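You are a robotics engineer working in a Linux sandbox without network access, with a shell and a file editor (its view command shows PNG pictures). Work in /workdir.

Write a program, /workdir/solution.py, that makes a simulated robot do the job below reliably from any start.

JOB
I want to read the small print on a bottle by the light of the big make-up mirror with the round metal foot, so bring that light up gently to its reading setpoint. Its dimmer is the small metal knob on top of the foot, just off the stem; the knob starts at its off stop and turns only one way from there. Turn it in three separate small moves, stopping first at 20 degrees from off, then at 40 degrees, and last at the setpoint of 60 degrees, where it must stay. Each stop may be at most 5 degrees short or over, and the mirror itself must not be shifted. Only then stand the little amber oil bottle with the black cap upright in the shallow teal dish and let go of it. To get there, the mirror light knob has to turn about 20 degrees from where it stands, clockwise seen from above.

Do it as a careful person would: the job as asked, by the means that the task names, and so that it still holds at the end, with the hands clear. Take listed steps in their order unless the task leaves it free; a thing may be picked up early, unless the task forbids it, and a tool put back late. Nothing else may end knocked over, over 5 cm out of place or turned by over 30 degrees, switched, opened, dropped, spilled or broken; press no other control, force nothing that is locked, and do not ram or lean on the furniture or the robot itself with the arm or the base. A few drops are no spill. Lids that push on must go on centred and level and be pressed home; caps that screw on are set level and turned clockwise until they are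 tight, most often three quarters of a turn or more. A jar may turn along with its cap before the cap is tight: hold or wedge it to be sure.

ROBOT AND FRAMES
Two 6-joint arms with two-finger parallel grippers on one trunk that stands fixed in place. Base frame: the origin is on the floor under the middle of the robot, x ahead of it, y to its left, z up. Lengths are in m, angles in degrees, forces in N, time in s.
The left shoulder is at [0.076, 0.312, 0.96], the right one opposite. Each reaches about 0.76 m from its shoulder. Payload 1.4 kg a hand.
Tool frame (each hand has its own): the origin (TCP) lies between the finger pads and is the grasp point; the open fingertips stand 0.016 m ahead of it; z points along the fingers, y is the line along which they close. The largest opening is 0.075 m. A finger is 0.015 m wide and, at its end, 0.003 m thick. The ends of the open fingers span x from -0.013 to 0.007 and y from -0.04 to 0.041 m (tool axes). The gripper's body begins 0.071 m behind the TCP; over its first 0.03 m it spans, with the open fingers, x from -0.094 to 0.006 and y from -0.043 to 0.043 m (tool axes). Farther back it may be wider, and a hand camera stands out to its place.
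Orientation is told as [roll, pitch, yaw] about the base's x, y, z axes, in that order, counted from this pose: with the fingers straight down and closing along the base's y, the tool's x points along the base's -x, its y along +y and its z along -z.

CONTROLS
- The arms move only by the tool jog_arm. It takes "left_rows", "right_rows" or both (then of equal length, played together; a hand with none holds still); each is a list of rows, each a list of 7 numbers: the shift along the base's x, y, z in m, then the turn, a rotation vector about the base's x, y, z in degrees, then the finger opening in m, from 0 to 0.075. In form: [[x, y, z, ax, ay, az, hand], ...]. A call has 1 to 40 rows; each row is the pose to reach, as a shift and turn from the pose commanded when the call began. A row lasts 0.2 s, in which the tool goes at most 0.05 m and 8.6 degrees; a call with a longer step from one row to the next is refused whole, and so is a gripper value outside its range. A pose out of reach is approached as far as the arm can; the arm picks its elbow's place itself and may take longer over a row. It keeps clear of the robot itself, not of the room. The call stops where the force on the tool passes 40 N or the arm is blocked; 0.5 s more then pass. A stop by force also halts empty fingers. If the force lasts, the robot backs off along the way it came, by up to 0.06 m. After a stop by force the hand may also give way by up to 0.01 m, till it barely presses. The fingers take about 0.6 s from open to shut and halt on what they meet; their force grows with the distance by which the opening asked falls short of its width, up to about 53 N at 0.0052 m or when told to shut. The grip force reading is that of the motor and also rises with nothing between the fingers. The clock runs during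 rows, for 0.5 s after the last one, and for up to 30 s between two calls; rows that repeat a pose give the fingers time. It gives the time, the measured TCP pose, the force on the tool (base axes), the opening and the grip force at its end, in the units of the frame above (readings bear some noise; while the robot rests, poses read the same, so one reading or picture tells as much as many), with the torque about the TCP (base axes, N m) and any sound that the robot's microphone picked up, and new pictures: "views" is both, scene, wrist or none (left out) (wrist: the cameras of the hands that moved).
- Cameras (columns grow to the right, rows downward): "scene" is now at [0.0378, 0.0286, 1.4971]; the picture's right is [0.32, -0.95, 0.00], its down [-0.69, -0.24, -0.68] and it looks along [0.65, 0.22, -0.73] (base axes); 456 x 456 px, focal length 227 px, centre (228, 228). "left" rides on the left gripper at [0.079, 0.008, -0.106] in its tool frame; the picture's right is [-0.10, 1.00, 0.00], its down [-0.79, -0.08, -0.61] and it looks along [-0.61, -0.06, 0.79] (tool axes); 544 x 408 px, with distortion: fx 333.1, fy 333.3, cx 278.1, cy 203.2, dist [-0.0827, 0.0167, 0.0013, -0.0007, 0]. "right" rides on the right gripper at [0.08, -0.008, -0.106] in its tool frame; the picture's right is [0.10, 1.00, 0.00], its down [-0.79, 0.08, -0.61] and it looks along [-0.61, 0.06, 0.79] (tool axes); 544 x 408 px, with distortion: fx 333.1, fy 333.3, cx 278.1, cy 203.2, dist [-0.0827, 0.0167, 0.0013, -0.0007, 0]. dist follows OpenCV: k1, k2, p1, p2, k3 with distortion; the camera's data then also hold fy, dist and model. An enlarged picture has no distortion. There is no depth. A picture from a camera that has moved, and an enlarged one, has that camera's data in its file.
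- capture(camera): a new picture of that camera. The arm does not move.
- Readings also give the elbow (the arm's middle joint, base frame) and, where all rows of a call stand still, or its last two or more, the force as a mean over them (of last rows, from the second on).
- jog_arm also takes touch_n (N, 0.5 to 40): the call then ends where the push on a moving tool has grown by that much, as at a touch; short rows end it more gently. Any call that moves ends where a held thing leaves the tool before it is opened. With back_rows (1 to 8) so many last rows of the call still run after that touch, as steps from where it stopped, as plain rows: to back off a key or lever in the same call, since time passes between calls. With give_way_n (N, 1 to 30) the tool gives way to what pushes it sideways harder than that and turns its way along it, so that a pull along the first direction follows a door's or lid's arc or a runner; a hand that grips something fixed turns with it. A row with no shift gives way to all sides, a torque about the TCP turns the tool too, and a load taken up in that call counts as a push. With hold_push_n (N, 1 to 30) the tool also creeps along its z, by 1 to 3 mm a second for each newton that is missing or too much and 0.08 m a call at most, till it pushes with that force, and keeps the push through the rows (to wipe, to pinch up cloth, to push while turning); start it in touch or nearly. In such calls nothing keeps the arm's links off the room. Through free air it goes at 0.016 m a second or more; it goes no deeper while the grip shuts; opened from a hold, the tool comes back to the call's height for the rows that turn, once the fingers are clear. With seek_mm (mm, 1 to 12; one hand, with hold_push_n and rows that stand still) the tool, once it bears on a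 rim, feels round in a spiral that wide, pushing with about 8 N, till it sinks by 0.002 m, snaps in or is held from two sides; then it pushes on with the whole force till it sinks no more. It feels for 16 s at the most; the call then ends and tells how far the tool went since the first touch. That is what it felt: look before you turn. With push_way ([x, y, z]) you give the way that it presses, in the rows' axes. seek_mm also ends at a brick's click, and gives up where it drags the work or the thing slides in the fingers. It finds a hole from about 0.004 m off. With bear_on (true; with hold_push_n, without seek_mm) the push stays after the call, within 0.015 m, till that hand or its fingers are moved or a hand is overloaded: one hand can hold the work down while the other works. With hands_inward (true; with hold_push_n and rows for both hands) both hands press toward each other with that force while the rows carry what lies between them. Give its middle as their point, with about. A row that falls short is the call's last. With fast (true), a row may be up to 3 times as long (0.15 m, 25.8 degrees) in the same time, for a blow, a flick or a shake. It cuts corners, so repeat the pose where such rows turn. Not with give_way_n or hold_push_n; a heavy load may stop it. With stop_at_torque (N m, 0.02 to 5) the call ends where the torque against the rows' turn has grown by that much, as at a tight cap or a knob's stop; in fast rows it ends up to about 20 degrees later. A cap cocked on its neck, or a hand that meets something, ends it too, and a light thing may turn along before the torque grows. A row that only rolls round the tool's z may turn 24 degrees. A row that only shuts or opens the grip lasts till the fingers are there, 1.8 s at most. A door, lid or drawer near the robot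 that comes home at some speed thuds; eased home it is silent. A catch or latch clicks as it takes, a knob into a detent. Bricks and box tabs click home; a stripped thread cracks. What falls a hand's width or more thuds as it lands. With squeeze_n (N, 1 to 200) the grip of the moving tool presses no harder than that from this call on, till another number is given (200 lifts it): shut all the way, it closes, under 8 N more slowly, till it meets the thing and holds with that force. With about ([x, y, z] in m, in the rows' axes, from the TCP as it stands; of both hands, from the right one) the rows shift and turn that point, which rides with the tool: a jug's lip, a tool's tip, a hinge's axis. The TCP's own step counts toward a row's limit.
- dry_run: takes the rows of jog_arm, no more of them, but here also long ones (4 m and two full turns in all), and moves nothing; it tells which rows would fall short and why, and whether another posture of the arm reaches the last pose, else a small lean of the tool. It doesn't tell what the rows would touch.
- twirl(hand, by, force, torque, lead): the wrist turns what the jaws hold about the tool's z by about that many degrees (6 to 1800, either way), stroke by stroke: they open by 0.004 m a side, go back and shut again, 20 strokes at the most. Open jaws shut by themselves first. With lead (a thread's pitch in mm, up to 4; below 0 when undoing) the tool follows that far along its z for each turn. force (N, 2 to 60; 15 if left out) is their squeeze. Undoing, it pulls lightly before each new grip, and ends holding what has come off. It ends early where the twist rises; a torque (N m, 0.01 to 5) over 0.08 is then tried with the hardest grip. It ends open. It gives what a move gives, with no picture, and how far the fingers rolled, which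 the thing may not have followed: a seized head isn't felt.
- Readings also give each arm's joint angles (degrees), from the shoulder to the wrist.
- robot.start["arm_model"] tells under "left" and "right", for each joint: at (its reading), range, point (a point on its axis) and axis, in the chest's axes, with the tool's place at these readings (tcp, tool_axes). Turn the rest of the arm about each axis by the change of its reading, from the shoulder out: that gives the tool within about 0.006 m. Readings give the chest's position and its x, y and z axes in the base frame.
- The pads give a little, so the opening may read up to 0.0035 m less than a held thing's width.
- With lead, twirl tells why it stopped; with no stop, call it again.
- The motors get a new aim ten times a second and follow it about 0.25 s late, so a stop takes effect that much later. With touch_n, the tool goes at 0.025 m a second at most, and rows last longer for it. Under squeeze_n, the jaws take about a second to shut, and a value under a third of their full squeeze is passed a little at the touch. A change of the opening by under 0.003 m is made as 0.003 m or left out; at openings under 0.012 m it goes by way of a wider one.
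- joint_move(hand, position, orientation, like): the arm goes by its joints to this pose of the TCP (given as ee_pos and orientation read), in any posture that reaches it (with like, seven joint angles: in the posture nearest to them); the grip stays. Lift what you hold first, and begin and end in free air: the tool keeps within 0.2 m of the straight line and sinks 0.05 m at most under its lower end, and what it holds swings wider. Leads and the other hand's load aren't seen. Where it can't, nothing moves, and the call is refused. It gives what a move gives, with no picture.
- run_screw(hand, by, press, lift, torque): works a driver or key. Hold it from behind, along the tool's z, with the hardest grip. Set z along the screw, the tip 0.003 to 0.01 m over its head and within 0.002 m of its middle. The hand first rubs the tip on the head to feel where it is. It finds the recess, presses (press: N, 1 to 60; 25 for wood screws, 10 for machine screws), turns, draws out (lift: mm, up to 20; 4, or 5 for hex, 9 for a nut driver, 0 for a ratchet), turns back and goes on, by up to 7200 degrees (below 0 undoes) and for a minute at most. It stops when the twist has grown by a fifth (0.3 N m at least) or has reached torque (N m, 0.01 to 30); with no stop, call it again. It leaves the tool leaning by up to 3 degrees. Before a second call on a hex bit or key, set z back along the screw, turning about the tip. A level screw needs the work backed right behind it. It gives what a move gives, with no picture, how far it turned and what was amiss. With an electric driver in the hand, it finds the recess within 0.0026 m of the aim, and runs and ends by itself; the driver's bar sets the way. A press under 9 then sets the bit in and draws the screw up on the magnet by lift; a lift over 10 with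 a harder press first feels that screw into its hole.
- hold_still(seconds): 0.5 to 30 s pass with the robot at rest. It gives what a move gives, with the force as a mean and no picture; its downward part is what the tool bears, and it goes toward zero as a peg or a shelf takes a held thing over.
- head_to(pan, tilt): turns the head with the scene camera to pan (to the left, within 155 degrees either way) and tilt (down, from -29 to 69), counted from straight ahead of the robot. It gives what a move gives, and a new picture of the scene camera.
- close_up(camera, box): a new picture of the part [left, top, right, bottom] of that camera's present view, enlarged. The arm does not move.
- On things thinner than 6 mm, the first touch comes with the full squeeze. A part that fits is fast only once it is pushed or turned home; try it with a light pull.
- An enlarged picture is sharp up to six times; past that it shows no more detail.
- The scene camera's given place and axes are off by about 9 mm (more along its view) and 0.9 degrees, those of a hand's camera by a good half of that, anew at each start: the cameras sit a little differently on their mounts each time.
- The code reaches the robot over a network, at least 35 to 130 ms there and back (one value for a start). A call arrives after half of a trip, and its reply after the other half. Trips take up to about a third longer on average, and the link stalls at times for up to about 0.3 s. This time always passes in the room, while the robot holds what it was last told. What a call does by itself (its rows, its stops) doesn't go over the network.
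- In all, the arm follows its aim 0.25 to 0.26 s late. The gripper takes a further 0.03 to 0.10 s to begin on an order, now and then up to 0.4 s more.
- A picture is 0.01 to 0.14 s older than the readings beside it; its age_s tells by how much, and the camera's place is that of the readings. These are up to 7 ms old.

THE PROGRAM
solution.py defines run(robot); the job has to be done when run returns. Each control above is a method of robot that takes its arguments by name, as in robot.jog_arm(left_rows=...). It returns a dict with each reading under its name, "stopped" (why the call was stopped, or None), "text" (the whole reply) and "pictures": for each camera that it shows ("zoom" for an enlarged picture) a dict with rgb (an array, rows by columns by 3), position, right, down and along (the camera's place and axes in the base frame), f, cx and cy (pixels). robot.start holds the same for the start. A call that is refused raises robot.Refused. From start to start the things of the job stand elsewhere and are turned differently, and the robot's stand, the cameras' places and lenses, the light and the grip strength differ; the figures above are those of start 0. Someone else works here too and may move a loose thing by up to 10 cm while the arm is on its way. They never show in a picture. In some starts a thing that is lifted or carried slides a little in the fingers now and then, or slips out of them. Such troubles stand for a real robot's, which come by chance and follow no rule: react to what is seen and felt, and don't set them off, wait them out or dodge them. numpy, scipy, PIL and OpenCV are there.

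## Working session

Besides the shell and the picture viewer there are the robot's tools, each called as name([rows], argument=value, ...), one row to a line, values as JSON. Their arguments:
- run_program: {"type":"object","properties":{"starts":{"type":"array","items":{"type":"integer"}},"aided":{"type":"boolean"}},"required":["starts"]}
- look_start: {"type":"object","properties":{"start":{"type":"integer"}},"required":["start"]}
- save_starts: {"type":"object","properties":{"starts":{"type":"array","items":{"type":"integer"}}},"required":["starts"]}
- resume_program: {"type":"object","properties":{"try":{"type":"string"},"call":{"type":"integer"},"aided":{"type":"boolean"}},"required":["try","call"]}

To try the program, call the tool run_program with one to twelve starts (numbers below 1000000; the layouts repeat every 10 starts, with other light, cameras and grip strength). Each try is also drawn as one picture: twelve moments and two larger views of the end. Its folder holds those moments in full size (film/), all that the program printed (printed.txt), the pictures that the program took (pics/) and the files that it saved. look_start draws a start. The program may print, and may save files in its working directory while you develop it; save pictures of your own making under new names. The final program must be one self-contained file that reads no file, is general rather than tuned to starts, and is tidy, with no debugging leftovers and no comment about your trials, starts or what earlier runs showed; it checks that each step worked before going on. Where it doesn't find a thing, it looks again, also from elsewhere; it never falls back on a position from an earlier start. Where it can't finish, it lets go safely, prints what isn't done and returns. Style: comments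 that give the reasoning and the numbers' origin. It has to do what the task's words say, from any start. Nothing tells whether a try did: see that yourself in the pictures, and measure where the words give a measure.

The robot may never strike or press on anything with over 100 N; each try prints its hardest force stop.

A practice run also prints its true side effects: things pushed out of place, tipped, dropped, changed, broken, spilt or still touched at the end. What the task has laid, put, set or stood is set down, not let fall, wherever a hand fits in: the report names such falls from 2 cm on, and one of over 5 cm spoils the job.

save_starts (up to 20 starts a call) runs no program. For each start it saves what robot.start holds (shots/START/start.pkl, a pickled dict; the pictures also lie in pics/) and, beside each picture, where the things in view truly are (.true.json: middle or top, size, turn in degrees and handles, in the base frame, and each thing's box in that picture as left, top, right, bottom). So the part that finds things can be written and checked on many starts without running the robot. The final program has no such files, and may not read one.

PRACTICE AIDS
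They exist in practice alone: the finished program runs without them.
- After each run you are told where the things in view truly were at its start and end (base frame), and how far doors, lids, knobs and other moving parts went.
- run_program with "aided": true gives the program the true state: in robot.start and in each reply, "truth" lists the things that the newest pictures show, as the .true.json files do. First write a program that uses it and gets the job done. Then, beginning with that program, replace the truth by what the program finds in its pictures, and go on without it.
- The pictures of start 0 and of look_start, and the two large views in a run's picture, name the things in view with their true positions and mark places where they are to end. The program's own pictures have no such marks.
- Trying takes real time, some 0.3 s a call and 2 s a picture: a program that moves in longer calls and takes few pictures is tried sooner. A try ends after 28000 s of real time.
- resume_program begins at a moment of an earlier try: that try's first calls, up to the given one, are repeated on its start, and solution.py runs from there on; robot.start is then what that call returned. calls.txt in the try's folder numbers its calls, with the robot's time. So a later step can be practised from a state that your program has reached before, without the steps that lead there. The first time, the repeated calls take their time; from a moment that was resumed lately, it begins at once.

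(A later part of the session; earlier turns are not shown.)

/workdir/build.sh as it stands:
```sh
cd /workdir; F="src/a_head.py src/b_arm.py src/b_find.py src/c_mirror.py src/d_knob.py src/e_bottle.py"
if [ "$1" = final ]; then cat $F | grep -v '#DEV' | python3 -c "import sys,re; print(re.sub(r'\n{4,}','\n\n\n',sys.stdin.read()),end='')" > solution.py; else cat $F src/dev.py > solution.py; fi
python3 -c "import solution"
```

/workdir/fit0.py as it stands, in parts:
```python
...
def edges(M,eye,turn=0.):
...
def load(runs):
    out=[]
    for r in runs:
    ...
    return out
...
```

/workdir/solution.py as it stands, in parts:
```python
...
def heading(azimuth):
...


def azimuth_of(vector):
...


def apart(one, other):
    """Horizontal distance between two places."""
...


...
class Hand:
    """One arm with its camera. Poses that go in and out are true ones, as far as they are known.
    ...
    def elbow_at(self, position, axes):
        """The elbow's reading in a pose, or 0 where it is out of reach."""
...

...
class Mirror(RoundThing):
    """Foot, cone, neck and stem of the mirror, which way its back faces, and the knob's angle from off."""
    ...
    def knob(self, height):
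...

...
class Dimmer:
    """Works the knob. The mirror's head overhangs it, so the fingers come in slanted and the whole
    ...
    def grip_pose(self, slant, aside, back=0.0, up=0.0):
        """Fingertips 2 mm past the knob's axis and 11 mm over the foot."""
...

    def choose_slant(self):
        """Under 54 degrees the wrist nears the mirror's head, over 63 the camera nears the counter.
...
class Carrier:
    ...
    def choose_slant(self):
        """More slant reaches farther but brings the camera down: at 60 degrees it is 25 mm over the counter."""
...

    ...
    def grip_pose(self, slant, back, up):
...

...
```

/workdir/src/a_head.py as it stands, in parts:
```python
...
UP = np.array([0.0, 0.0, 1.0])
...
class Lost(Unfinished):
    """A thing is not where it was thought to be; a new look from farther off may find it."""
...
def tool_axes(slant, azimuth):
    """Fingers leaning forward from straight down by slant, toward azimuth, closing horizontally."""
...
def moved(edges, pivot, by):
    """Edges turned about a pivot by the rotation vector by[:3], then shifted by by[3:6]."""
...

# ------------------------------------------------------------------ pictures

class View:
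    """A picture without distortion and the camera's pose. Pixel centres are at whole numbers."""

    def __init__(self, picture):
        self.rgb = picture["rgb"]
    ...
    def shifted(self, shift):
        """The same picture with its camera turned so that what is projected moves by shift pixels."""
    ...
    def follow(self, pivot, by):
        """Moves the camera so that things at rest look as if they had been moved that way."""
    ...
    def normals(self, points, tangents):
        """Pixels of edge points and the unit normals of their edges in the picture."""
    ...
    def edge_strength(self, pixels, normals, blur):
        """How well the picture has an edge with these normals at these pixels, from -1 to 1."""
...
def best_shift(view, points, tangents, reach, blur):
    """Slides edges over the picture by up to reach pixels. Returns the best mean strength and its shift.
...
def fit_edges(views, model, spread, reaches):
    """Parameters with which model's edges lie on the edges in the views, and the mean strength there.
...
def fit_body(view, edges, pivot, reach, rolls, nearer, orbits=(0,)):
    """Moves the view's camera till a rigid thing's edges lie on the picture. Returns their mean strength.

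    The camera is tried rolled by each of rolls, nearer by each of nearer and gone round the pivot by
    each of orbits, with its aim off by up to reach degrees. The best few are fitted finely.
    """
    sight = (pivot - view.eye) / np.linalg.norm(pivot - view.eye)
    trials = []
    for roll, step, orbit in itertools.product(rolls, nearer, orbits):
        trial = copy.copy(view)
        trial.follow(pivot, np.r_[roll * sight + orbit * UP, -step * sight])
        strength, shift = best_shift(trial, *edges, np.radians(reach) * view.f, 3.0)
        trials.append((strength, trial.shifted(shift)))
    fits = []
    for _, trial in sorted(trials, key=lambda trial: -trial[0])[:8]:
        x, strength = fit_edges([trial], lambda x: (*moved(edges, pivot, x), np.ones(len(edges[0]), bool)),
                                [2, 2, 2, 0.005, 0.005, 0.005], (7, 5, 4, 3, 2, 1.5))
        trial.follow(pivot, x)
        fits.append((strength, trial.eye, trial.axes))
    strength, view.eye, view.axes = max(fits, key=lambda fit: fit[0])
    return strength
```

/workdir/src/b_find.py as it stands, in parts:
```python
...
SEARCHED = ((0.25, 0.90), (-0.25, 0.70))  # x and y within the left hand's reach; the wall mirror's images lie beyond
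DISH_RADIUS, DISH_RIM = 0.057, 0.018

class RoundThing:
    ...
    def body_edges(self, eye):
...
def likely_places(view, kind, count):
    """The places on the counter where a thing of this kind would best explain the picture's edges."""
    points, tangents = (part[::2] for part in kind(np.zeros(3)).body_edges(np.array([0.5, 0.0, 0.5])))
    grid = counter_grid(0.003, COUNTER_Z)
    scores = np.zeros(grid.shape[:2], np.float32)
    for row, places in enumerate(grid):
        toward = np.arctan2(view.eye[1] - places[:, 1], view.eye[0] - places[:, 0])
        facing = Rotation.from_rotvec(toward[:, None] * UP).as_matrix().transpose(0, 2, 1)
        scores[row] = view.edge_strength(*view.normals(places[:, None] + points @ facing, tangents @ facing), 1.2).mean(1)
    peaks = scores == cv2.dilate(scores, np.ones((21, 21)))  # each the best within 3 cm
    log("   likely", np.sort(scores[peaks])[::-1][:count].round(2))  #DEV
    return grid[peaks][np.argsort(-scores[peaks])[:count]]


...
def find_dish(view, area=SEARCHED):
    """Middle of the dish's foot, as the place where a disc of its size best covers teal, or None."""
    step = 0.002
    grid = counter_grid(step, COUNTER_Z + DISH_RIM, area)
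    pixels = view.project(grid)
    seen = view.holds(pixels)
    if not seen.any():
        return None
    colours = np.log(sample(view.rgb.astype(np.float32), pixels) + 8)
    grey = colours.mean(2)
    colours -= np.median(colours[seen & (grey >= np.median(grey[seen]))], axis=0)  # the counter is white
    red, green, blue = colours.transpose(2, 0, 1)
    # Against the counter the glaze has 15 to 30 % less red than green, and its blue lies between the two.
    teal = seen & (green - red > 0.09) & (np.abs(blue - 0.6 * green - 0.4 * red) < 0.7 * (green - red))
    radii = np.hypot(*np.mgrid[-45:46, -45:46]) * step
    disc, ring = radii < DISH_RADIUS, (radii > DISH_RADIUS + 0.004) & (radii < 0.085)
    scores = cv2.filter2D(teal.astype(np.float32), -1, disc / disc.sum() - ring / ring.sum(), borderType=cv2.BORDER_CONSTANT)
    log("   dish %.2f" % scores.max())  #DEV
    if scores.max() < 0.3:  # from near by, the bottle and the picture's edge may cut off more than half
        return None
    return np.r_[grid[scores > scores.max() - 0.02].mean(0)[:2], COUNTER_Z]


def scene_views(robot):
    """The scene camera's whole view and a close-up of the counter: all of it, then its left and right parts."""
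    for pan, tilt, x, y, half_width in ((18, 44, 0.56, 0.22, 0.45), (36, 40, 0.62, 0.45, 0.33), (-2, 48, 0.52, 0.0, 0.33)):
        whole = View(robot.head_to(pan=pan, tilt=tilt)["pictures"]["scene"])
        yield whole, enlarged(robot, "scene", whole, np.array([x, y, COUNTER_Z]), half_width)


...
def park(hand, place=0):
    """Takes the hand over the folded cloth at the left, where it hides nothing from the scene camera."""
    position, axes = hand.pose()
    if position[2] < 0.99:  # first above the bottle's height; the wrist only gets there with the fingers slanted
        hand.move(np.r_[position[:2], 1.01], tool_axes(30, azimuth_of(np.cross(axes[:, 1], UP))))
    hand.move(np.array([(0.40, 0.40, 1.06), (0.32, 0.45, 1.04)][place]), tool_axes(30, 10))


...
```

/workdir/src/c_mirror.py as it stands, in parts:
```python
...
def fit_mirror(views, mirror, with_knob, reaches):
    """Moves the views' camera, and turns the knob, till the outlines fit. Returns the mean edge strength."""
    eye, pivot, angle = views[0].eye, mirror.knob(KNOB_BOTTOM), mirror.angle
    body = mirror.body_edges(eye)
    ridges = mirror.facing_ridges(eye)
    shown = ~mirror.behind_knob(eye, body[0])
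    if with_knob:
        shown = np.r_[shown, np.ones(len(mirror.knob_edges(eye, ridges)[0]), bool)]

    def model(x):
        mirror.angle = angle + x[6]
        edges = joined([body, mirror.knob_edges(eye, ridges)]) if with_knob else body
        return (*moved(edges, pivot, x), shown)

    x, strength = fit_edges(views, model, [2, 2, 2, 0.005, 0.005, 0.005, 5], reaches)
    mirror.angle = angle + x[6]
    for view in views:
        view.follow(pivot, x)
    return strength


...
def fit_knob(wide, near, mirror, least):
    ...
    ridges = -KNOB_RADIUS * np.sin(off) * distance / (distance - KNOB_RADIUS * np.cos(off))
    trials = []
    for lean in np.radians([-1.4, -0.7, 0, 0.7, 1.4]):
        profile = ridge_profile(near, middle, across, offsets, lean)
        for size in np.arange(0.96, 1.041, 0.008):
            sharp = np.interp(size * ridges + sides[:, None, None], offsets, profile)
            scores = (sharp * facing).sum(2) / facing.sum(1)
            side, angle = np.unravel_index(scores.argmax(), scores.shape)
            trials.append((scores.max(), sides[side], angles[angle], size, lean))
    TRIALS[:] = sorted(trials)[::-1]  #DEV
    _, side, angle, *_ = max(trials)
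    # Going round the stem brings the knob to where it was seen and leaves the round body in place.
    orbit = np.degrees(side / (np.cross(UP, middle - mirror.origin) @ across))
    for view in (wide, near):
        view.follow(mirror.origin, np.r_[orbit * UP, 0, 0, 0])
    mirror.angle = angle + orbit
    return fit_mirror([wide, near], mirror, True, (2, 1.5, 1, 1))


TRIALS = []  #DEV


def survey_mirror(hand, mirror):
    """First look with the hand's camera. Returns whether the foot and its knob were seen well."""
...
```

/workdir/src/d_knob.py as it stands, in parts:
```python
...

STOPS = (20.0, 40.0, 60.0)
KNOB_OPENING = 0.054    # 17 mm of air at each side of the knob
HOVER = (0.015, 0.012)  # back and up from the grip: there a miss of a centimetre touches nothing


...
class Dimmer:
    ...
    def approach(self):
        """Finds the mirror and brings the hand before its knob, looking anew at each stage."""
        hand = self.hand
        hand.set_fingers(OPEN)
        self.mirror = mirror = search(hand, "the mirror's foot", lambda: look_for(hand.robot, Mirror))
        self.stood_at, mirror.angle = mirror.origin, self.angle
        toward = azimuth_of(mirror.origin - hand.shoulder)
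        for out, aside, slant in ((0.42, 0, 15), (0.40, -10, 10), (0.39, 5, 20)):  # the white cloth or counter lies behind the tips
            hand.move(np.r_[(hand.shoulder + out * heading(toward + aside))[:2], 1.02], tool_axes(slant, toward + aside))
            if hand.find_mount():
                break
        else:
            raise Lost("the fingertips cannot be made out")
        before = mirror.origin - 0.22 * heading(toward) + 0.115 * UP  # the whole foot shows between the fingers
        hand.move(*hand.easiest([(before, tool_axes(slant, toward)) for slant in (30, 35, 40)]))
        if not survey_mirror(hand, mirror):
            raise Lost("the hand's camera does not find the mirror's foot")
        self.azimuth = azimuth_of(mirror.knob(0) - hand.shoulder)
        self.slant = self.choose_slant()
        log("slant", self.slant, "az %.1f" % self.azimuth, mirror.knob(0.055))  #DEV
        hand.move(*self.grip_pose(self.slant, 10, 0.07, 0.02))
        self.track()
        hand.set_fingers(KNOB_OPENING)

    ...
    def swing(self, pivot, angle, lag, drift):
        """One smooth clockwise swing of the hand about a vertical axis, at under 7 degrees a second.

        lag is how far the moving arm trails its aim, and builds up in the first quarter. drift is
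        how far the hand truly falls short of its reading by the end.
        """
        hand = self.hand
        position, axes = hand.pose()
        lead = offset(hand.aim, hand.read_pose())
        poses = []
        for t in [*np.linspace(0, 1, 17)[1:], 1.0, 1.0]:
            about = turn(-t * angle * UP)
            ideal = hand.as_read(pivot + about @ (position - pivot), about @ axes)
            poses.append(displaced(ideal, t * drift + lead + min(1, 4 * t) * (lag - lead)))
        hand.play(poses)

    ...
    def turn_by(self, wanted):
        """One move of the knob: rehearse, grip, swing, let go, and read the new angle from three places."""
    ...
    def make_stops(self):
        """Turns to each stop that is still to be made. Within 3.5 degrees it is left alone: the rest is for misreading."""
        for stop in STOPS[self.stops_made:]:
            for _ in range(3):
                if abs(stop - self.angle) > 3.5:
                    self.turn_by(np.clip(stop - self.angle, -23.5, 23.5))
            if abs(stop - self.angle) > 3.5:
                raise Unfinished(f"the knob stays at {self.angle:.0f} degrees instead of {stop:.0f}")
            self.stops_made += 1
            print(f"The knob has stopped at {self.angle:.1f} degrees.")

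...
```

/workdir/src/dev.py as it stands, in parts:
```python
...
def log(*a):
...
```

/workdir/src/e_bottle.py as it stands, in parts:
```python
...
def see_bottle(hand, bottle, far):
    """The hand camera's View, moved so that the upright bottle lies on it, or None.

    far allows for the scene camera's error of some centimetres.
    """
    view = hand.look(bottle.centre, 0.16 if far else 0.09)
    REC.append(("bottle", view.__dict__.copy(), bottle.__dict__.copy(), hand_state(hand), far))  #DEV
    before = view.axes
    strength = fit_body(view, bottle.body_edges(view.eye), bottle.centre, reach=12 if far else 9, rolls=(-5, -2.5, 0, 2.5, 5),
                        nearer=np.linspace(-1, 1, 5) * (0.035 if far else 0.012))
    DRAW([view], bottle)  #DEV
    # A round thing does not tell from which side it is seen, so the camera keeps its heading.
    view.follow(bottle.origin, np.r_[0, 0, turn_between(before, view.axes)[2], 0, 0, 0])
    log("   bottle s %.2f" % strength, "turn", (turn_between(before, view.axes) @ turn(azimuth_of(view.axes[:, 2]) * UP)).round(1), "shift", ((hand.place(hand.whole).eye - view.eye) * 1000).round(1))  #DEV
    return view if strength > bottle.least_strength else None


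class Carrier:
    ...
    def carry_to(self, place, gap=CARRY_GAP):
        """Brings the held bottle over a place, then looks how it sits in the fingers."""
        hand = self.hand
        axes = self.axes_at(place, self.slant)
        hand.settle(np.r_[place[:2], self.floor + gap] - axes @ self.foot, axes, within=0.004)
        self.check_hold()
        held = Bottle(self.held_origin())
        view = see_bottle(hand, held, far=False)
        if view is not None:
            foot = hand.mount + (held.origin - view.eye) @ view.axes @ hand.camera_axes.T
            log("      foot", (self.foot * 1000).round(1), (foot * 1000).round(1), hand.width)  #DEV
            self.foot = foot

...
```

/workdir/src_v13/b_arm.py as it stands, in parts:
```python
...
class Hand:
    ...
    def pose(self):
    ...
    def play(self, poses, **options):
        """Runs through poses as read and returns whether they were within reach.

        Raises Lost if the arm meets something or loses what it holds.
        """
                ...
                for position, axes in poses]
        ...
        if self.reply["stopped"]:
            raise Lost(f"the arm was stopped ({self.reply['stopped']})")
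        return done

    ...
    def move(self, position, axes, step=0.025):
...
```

```bash
cd /workdir && cat > w/reach.py <<'E'
import sys,pickle; sys.path.insert(0,'/workdir')
import numpy as np, solution as S
class R: pass
for s,(x,y,yaw) in enumerate([(0.719,0.38,-89),(0.751,0.421,-89),(0.738,0.494,-57),(0.737,0.371,-94),(0.728,0.343,-92),(0.723,0.375,-89),(0.749,0.418,-89),(0.739,0.309,-94),(0.79,0.242,-102),(0.758,0.281,-96)]):
    r=R(); r.start=pickle.load(open(f'/workdir/shots/{s}/start.pkl','rb')); h=S.Hand(r,'left'); d=S.Dimmer(h)
    d.mirror=m=S.Mirror(np.array([x,y,0.9])); m.yaw=yaw+90; d.azimuth=S.azimuth_of(m.knob(0)-h.shoulder)
    rad=S.apart(m.knob(0),h.shoulder); sl=d.choose_slant(); el=min(h.elbow_at(*d.grip_pose(sl,a)) for a in(-10,10)); o=m.origin; k=0
    while True:
        m.origin=o+(k+2)*0.001*S.heading(d.azimuth)
        try: d.choose_slant(); k+=2
        except S.Unfinished: break
    print(s,'r %.3f slant %d elbow %.0f spare %d mm'%(rad,sl,el,k))
E
python3 w/reach.py
python3 - <<'E'
import ast,collections
src=open('/workdir/solution.py').read(); t=ast.parse(src)
loads=collections.Counter(n.id for n in ast.walk(t) if isinstance(n,ast.Name) and isinstance(n.ctx,ast.Load))
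attrs=collections.Counter(n.attr for n in ast.walk(t) if isinstance(n,ast.Attribute) and isinstance(n.ctx,ast.Load))
for n in ast.walk(t):
    if isinstance(n,(ast.FunctionDef,ast.ClassDef)) and not loads[n.name]+attrs[n.name] and not n.name.startswith('__'): print('unused def',n.name)
    if isinstance(n,ast.FunctionDef):
        st={x.id for x in ast.walk(n) if isinstance(x,ast.Name) and isinstance(x.ctx,ast.Store)}|{a.arg for a in n.args.args}
        ld={x.id for x in ast.walk(n) if isinstance(x,ast.Name) and isinstance(x.ctx,ast.Load)}
        if st-ld-{'_','self'}: print('unused local',n.name,st-ld-{'_','self'})
    if isinstance(n,ast.Attribute) and isinstance(n.ctx,ast.Store) and not attrs[n.attr]: print('unused attr',n.attr)
for n in t.body:
    if isinstance(n,ast.Assign):
        for x in ast.walk(n.targets[0]):
            if isinstance(x,ast.Name) and not loads[x.id]: print('unused const',x.id)
E
```

```text
0 r 0.617 slant 54 elbow 67 spare 94 mm
1 r 0.656 slant 55 elbow 48 spare 56 mm
2 r 0.657 slant 55 elbow 48 spare 56 mm
3 r 0.635 slant 54 elbow 58 spare 76 mm
4 r 0.623 slant 54 elbow 64 spare 88 mm
5 r 0.620 slant 54 elbow 65 spare 92 mm
6 r 0.653 slant 54 elbow 47 spare 58 mm
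7 r 0.632 slant 54 elbow 60 spare 80 mm
8 r 0.686 slant 62 elbow 47 spare 26 mm
9 r 0.651 slant 54 elbow 48 spare 60 mm
unused def run
unused local rehearse {'position'}
```

```bash
cd /workdir && python3 - <<'E'
import re
def edit(p,*pairs):
    s=open(p).read()
    for a,b in pairs:
        assert s.count(a)==1,(p,a,s.count(a))
        s=s.replace(a,b)
    open(p,'w').write(s)
edit('src/a_head.py',
('''    trials = []
    for roll, step, orbit in itertools.product(rolls, nearer, orbits):
        trial = copy.copy(view)
        trial.follow(pivot, np.r_[roll * sight + orbit * UP, -step * sight])
        strength, shift = best_shift(trial, *edges, np.radians(reach) * view.f, 3.0)
        trials.append((strength, trial.shifted(shift)))
    fits = []
    for _, trial in sorted(trials, key=lambda trial: -trial[0])[:8]:
        x, strength = fit_edges([trial], lambda x: (*moved(edges, pivot, x), np.ones(len(edges[0]), bool)),
                                [2, 2, 2, 0.005, 0.005, 0.005], (7, 5, 4, 3, 2, 1.5))
        trial.follow(pivot, x)
        fits.append((strength, trial.eye, trial.axes))
''','''    guesses = []
    for roll, step, orbit in itertools.product(rolls, nearer, orbits):
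        guess = copy.copy(view)
        guess.follow(pivot, np.r_[roll * sight + orbit * UP, -step * sight])
        strength, shift = best_shift(guess, *edges, np.radians(reach) * view.f, 3.0)
        guesses.append((strength, guess.shifted(shift)))
    fits = []
    for _, guess in sorted(guesses, key=lambda scored: -scored[0])[:8]:
        x, strength = fit_edges([guess], lambda x: (*moved(edges, pivot, x), np.ones(len(edges[0]), bool)),
                                POSE_SPREAD, (7, 5, 4, 3, 2, 1.5))
        guess.follow(pivot, x)
        fits.append((strength, guess.eye, guess.axes))
'''),
('''# ------------------------------------------------------------------ pictures

''','''# ------------------------------------------------------------------ pictures

POSE_SPREAD = (2, 2, 2, 0.005, 0.005, 0.005)  # turn and shift that a coarse match leaves to the fine fit


'''))
edit('src/b_arm.py',
('''raise Lost(f"the arm was stopped ({self.reply['stopped']})")''','''raise Lost(self.reply["stopped"])'''))
edit('src/b_find.py',
('''        scores[row] = view.edge_strength(*view.normals(places[:, None] + points @ facing, tangents @ facing), 1.2).mean(1)
''','''        pixels, normals = view.normals(places[:, None] + points @ facing, tangents @ facing)
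        scores[row] = view.edge_strength(pixels, normals, 1.2).mean(1)
'''),
('''    scores = cv2.filter2D(teal.astype(np.float32), -1, disc / disc.sum() - ring / ring.sum(), borderType=cv2.BORDER_CONSTANT)
''','''    pattern = disc / disc.sum() - ring / ring.sum()
    scores = cv2.filter2D(teal.astype(np.float32), -1, pattern, borderType=cv2.BORDER_CONSTANT)
'''),
('''    for pan, tilt, x, y, half_width in ((18, 44, 0.56, 0.22, 0.45), (36, 40, 0.62, 0.45, 0.33), (-2, 48, 0.52, 0.0, 0.33)):
''','''    parts = ((18, 44, 0.56, 0.22, 0.45), (36, 40, 0.62, 0.45, 0.33), (-2, 48, 0.52, 0.0, 0.33))
    for pan, tilt, x, y, half_width in parts:
'''),
('''"""Takes the hand over the folded cloth at the left, where it hides nothing from the scene camera."""''',
 '''"""Takes the hand up before its shoulder, where it hides little from the scene camera. There are two such places."""'''),
('DISH_RADIUS, DISH_RIM = 0.057, 0.018','DISH_RADIUS, DISH_RIM = 0.057, 0.018      # the dish is 114 mm across and 18 mm high'))
edit('src/c_mirror.py',
("[2, 2, 2, 0.005, 0.005, 0.005, 5], reaches)","(*POSE_SPREAD, 5), reaches)"),
("trials.append((scores.max(), sides[side], angles[angle], size, lean))","trials.append((scores.max(), sides[side], angles[angle]))"),
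("    TRIALS[:] = sorted(trials)[::-1]  #DEV\n    _, side, angle, *_ = max(trials)","    _, side, angle = max(trials)"),
("TRIALS = []  #DEV\n\n\n",""))
s=open('src/c_mirror.py').read(); s=re.sub(r'\btrials\b','guesses',s); s=re.sub(r'\btrial\b','fitted',s); open('src/c_mirror.py','w').write(s)
edit('src/d_knob.py',
('''        for out, aside, slant in ((0.42, 0, 15), (0.40, -10, 10), (0.39, 5, 20)):  # the white cloth or counter lies behind the tips
            hand.move(np.r_[(hand.shoulder + out * heading(toward + aside))[:2], 1.02], tool_axes(slant, toward + aside))
''','''        # Looking down on the counter, the black fingertips stand out against white.
        for out, aside, slant in ((0.42, 0, 15), (0.40, -10, 10), (0.39, 5, 20)):
            place = hand.shoulder + out * heading(toward + aside)
            hand.move(np.r_[place[:2], 1.02], tool_axes(slant, toward + aside))
'''),
('''        position, axes = hand.pose()
        origin, skew = mirror.origin, hand.skew
''','''        axes, origin, skew = hand.pose()[1], mirror.origin, hand.skew
'''),
('''        """Turns to each stop that is still to be made. Within 3.5 degrees it is left alone: the rest is for misreading."""
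''','''        """Turns to each stop that is still to be made, and checks it before going on."""
'''),
('''                if abs(stop - self.angle) > 3.5:
                    self.turn_by(np.clip(stop - self.angle, -23.5, 23.5))
            if abs(stop - self.angle) > 3.5:
''','''                if abs(stop - self.angle) > NEAR_ENOUGH:
                    self.turn_by(np.clip(stop - self.angle, -LONGEST_MOVE, LONGEST_MOVE))
            if abs(stop - self.angle) > NEAR_ENOUGH:
'''),
('''STOPS = (20.0, 40.0, 60.0)
''','''STOPS = (20.0, 40.0, 60.0)
NEAR_ENOUGH = 3.5       # of the 5 degrees allowed at a stop; the rest is left for misreading
LONGEST_MOVE = 23.5     # from a stop that fell that much short to the next
'''))
edit('src/e_bottle.py',
('''    strength = fit_body(view, bottle.body_edges(view.eye), bottle.centre, reach=12 if far else 9, rolls=(-5, -2.5, 0, 2.5, 5),
                        nearer=np.linspace(-1, 1, 5) * (0.035 if far else 0.012))
''','''    strength = fit_body(view, bottle.body_edges(view.eye), bottle.centre, reach=12 if far else 9,
                        rolls=(-5, -2.5, 0, 2.5, 5), nearer=np.linspace(-1, 1, 5) * (0.035 if far else 0.012))
'''))
E
sh build.sh final; awk 'length>120{print FILENAME":"NR": "length": "$0}' solution.py; sed -n '/^# -* the bottle/,$p' solution.py
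```

```text
# ------------------------------------------------------------------ the bottle

class Bottle(RoundThing):
    """Base, label, shoulder and cap of the oil bottle, measured in close pictures."""

    circles = [(0.0155, 0.001, 0, 65), (0.016, 0.005, 0, 60), (0.016, 0.0399, 0, 65),
               (0.0116, 0.0648, 0, 65), (0.0101, 0.0827, 180, 65)]
    flanks = [(0.016, 0.003, 0.016, 0.042), (0.0149, 0.046, 0.0103, 0.056), (0.0116, 0.066, 0.0116, 0.080)]
    middle, half_view, least_strength = 0.04, 0.08, 0.55


class DishRim(RoundThing):
    """The near and the far half of the dish's rim."""

    circles = [(DISH_RADIUS, DISH_RIM, 0, 85), (DISH_RADIUS, DISH_RIM, 180, 85)]
    middle, least_strength = DISH_RIM, 0.35


GRIP_HEIGHT = 0.038      # the pads then lie on the straight wall, and their tips stay above the dish's rim
CARRY_GAP = 0.036        # under the carried bottle: twice the rim's height, and still no real fall
RELEASE_OPENING = 0.056  # 12 mm of air at each side of the bottle
ON_FLAT_FLOOR = 0.028    # this near the dish's middle, the bottle stands wholly on its flat floor


def see_bottle(hand, bottle, far):
    """The hand camera's View, moved so that the upright bottle lies on it, or None.

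    far allows for the scene camera's error of some centimetres.
    """
    view = hand.look(bottle.centre, 0.16 if far else 0.09)
    before = view.axes
    strength = fit_body(view, bottle.body_edges(view.eye), bottle.centre, reach=12 if far else 9,
                        rolls=(-5, -2.5, 0, 2.5, 5), nearer=np.linspace(-1, 1, 5) * (0.035 if far else 0.012))
    # A round thing does not tell from which side it is seen, so the camera keeps its heading.
    view.follow(bottle.origin, np.r_[0, 0, turn_between(before, view.axes)[2], 0, 0, 0])
    return view if strength > bottle.least_strength else None


class Carrier:
    """Takes the bottle by its body, with the fingers slanted so that the palm clears the cap."""

    def __init__(self, hand, bottle, dish):
        self.hand, self.bottle, self.dish = hand, bottle, dish
        self.foot = None  # the middle of the held bottle's base, in the tool frame
        self.floor = COUNTER_Z  # the counter's height as the hand reckons it
        self.slant = None

    def axes_at(self, place, slant):
        return tool_axes(slant, azimuth_of(place - self.hand.shoulder))

    def serves(self, place, slant, elbow):
        """Whether the bottle can be carried to a place and set down with this slant and the elbow bent that much."""
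        return all(self.hand.elbow_at(place + (GRIP_HEIGHT + up) * UP, self.axes_at(place, slant)) > elbow
                   for up in (0, CARRY_GAP))

    def choose_slant(self):
        """More slant reaches farther but brings the camera down: at 60 degrees it is 25 mm over the counter."""
        for elbow, slants in ((45, (40, 45, 50)), (25, (50, 55, 60))):
            for slant in slants:
                if self.serves(self.bottle.origin, slant, elbow) and self.serves(self.dish, slant, elbow):
                    return slant
        raise Unfinished("the bottle or the dish is out of reach")

    def outward(self, place):
        return heading(azimuth_of(place - self.hand.shoulder))

    def grip_pose(self, slant, back, up):
        place = self.bottle.origin
        return place - back * self.outward(place) + (GRIP_HEIGHT + up) * UP, self.axes_at(place, slant)

    def track(self, far=False):
        view = see_bottle(self.hand, self.bottle, far)
        if view is None:
            raise Lost("the bottle is not where it was")
        before = self.bottle.origin
        self.hand.adopt(view, self.bottle)
        self.dish = self.dish + self.bottle.origin - before  # the scene camera errs alike at both

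    def go_to(self, back, up, within):
        for _ in range(4):
            self.hand.settle(*self.grip_pose(self.slant, back, up), within)
            self.track()
            if np.linalg.norm(self.hand.pose()[0] - self.grip_pose(self.slant, back, up)[0]) < 2 * within:
                return
        raise Lost("the fingers do not get to the bottle")

    def pick_up(self):
        hand = self.hand
        # From each of these the bottle shows between the fingers, whose tips stay above its cap.
        lookouts = ((30, 0.07, 0.10), (38, 0.09, 0.09), (46, 0.12, 0.08), (54, 0.14, 0.075))
        hand.move(*hand.easiest([self.grip_pose(*lookout) for lookout in lookouts]))
        self.track(far=True)
        self.slant = self.choose_slant()
        self.go_to(0.045, 0.035, within=0.005)
        self.go_to(0.0, 0.0, within=0.002)
        position, axes = hand.pose()
        self.foot = (self.bottle.origin - position) @ axes
        self.floor = self.bottle.origin[2]
        hand.set_fingers(0.0, squeeze_n=25)  # ample for 50 g of glass
        self.check_hold()
        self.carry_to(self.bottle.origin)

    @property
    def gripping(self):
        """Whether any part of the bottle is between the shut fingers; its neck is 20 mm wide."""
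        return self.hand.opening == 0 and self.hand.width > 0.01

    @property
    def holding(self):
        return self.gripping and abs(self.hand.width - 0.031) < 0.004  # the body's width less the pads' give

    def check_hold(self):
        if not self.holding:
            raise Lost("the bottle is not in the fingers")

    def held_origin(self):
        position, axes = self.hand.pose()
        return position + axes @ self.foot

    def carry_to(self, place, gap=CARRY_GAP):
        """Brings the held bottle over a place, then looks how it sits in the fingers."""
        hand = self.hand
        axes = self.axes_at(place, self.slant)
        hand.settle(np.r_[place[:2], self.floor + gap] - axes @ self.foot, axes, within=0.004)
        self.check_hold()
        held = Bottle(self.held_origin())
        view = see_bottle(hand, held, far=False)
        if view is not None:
            foot = hand.mount + (held.origin - view.eye) @ view.axes @ hand.camera_axes.T
            self.foot = foot

    def see_dish(self):
        """The dish's place in the hand's camera, or None. Its colour finds it within 2 cm, its rim within 5 mm."""
        view = self.hand.look(self.dish, 0.3)
        dish = find_dish(view, [(middle - 0.19, middle + 0.19) for middle in self.dish[:2]])
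        if dish is None:
            return None
        rim, fitted = DishRim(np.r_[dish[:2], self.floor]), copy.copy(view)
        strength = fit_body(fitted, rim.body_edges(view.eye), rim.centre, reach=8,
                            rolls=(0,), nearer=np.linspace(-0.025, 0.025, 11))
        if strength > rim.least_strength:
            dish = view.eye + view.axes @ fitted.axes.T @ (rim.origin - fitted.eye)
        return np.r_[dish[:2], self.floor]

    def find_dish_again(self):
        """Looks from over the dish's last place, then from farther back, then with the scene camera."""
        dish = self.see_dish()
        if dish is None:
            self.carry_to(self.dish - 0.11 * self.outward(self.dish))
            dish = self.see_dish()
        if dish is None:
            dish = look_for_dish(self.hand.robot)
        if dish is None:
            raise Lost("the dish is not where it was")
        return dish

    def spot_in_dish(self):
        """The dish's middle or, at the end of the arm's reach, a spot up to 15 mm short of it."""
        for short in (0.0, 0.008, 0.015):
            spot = self.dish - short * self.outward(self.dish)
            if self.serves(spot, self.slant, 22):
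                return spot
        raise Lost("the dish is too far for this grip")

    def put_in_dish(self):
        for _ in range(5):
            self.carry_to(self.spot_in_dish())
            self.dish = self.find_dish_again()
            if apart(self.spot_in_dish(), self.held_origin()) < 0.012:
                # Left to itself the sinking arm strays by a centimetre, so it is steered till near the floor.
                self.carry_to(self.spot_in_dish(), gap=0.014)
                return
        raise Lost("the bottle does not get over the dish")

    def take_back(self):
        """After a mishap, brings the bottle over the place where it stood, where there is room for it.

        One that has slid down to its neck hangs 3 cm lower, and is only moved if it is over the dish's rim.
        """
        if self.holding:
            self.carry_to(self.bottle.origin)
        elif self.gripping and ON_FLAT_FLOOR < apart(self.held_origin(), self.dish) < DISH_RADIUS + 0.023:
            self.hand.nudge(0.04 * UP, step=0.008)
            self.hand.move(*self.grip_pose(self.slant, 0.0, CARRY_GAP + 0.035), step=0.008)

    def let_go(self):
        """Sets down what is held, opens the fingers and draws them back along their length."""
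        hand = self.hand
        if self.gripping:
            with contextlib.suppress(Lost):
                self.lower()
        hand.set_fingers(max(hand.opening, RELEASE_OPENING))
        position, axes = hand.pose()
        if position[2] < 1.0:
            hand.move(position - 0.09 * axes[:, 2], axes, step=0.012)
        hand.set_fingers(OPEN)

    def lower(self):
        """Lowers the bottle till it stands. Friction holds the free arm up to 8 mm above its aim;
        at 14 mm the bottle is bearing, with about 5 N."""
        hand = self.hand
        for _ in range(25):
            if (hand.read_pose()[0] - hand.aim[0])[2] > 0.014:
                break
            hand.nudge(-0.004 * UP, step=0.002)
        hand.nudge(0.008 * UP, step=0.004)  # or the hand would dip as it lets go


def stand_bottle(hand):
    """Each round begins with a look at both things, which is also the check on the round before."""
    robot = hand.robot
    hand.set_fingers(OPEN)
    for tries_left in range(8, -1, -1):
        dish = search(hand, "the teal dish", lambda: look_for_dish(robot))
        bottle = search(hand, "the upright oil bottle", lambda: look_for(robot, Bottle))
        # On the dish's raised floor the bottle seems 7 mm farther from the scene camera than it is.
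        if apart(bottle.origin - 0.007 * heading(azimuth_of(dish)), dish) < ON_FLAT_FLOOR:
            print("The bottle stands in the dish.")
            return
        if not tries_left:
            raise Unfinished("the bottle is not in the dish after eight tries")
        carrier = Carrier(hand, bottle, dish)
        try:
            carrier.pick_up()
            carrier.put_in_dish()
        except Lost as why:
            print(f"Starting over with the bottle: {why}.")
            with contextlib.suppress(Lost):
                carrier.take_back()
        finally:
            carrier.let_go()


# ------------------------------------------------------------------ the job

def run(robot):
    hand = Hand(robot, "left")
    steps = [(set_dimmer, "bringing the light to its setpoint"), (stand_bottle, "standing the bottle in the dish")]
    for number, (step, _) in enumerate(steps):
        try:
            step(hand)
        except (Unfinished, robot.Refused) as why:
            print(f"Not done: {', '.join(name for _, name in steps[number:])}. Reason: {why}.")
            break
```

```bash
cd /workdir && python3 - <<'E'
def edit(p,*pairs):
    s=open(p).read()
    for a,b in pairs:
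        assert s.count(a)==1,(p,a,s.count(a))
        s=s.replace(a,b)
    open(p,'w').write(s)
s=open('src/e_bottle.py').read()
s=''.join(l for l in s.splitlines(True) if 'log("      foot"' not in l); open('src/e_bottle.py','w').write(s)
edit('src/e_bottle.py',
('''            foot = hand.mount + (held.origin - view.eye) @ view.axes @ hand.camera_axes.T
            self.foot = foot
''','''            self.foot = hand.mount + (held.origin - view.eye) @ view.axes @ hand.camera_axes.T
'''),
("# ample for 50 g of glass","# ample for so small a bottle"),
("twice the rim's height, and still no real fall","twice the rim's height, yet too low for a hard fall"),
("        # From each of these the bottle shows between the fingers, whose tips stay above its cap.\n",
 "        # Slant, back and up: from each the bottle shows between the fingers, whose tips stay above its cap.\n"),
('''        self.foot = None  # the middle''','''        self.foot = None        # the middle'''),
("""def run(robot):
""",'''def run(robot):
    """The bottle may only follow the light, so a step that fails ends the job."""
'''))
E
sh build.sh final; awk 'length>120{print FILENAME":"NR": "length}' solution.py; grep -n -i -E "#DEV|\blog\(\"|trial|\bstart [0-9]|earlier run|open\(|pickle" solution.py; wc -l solution.py; cp solution.py final_v18.py; md5sum solution.py
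```

```text
1233 solution.py
5b32fb7a3dfb430af13467be3aef1b75  solution.py
```

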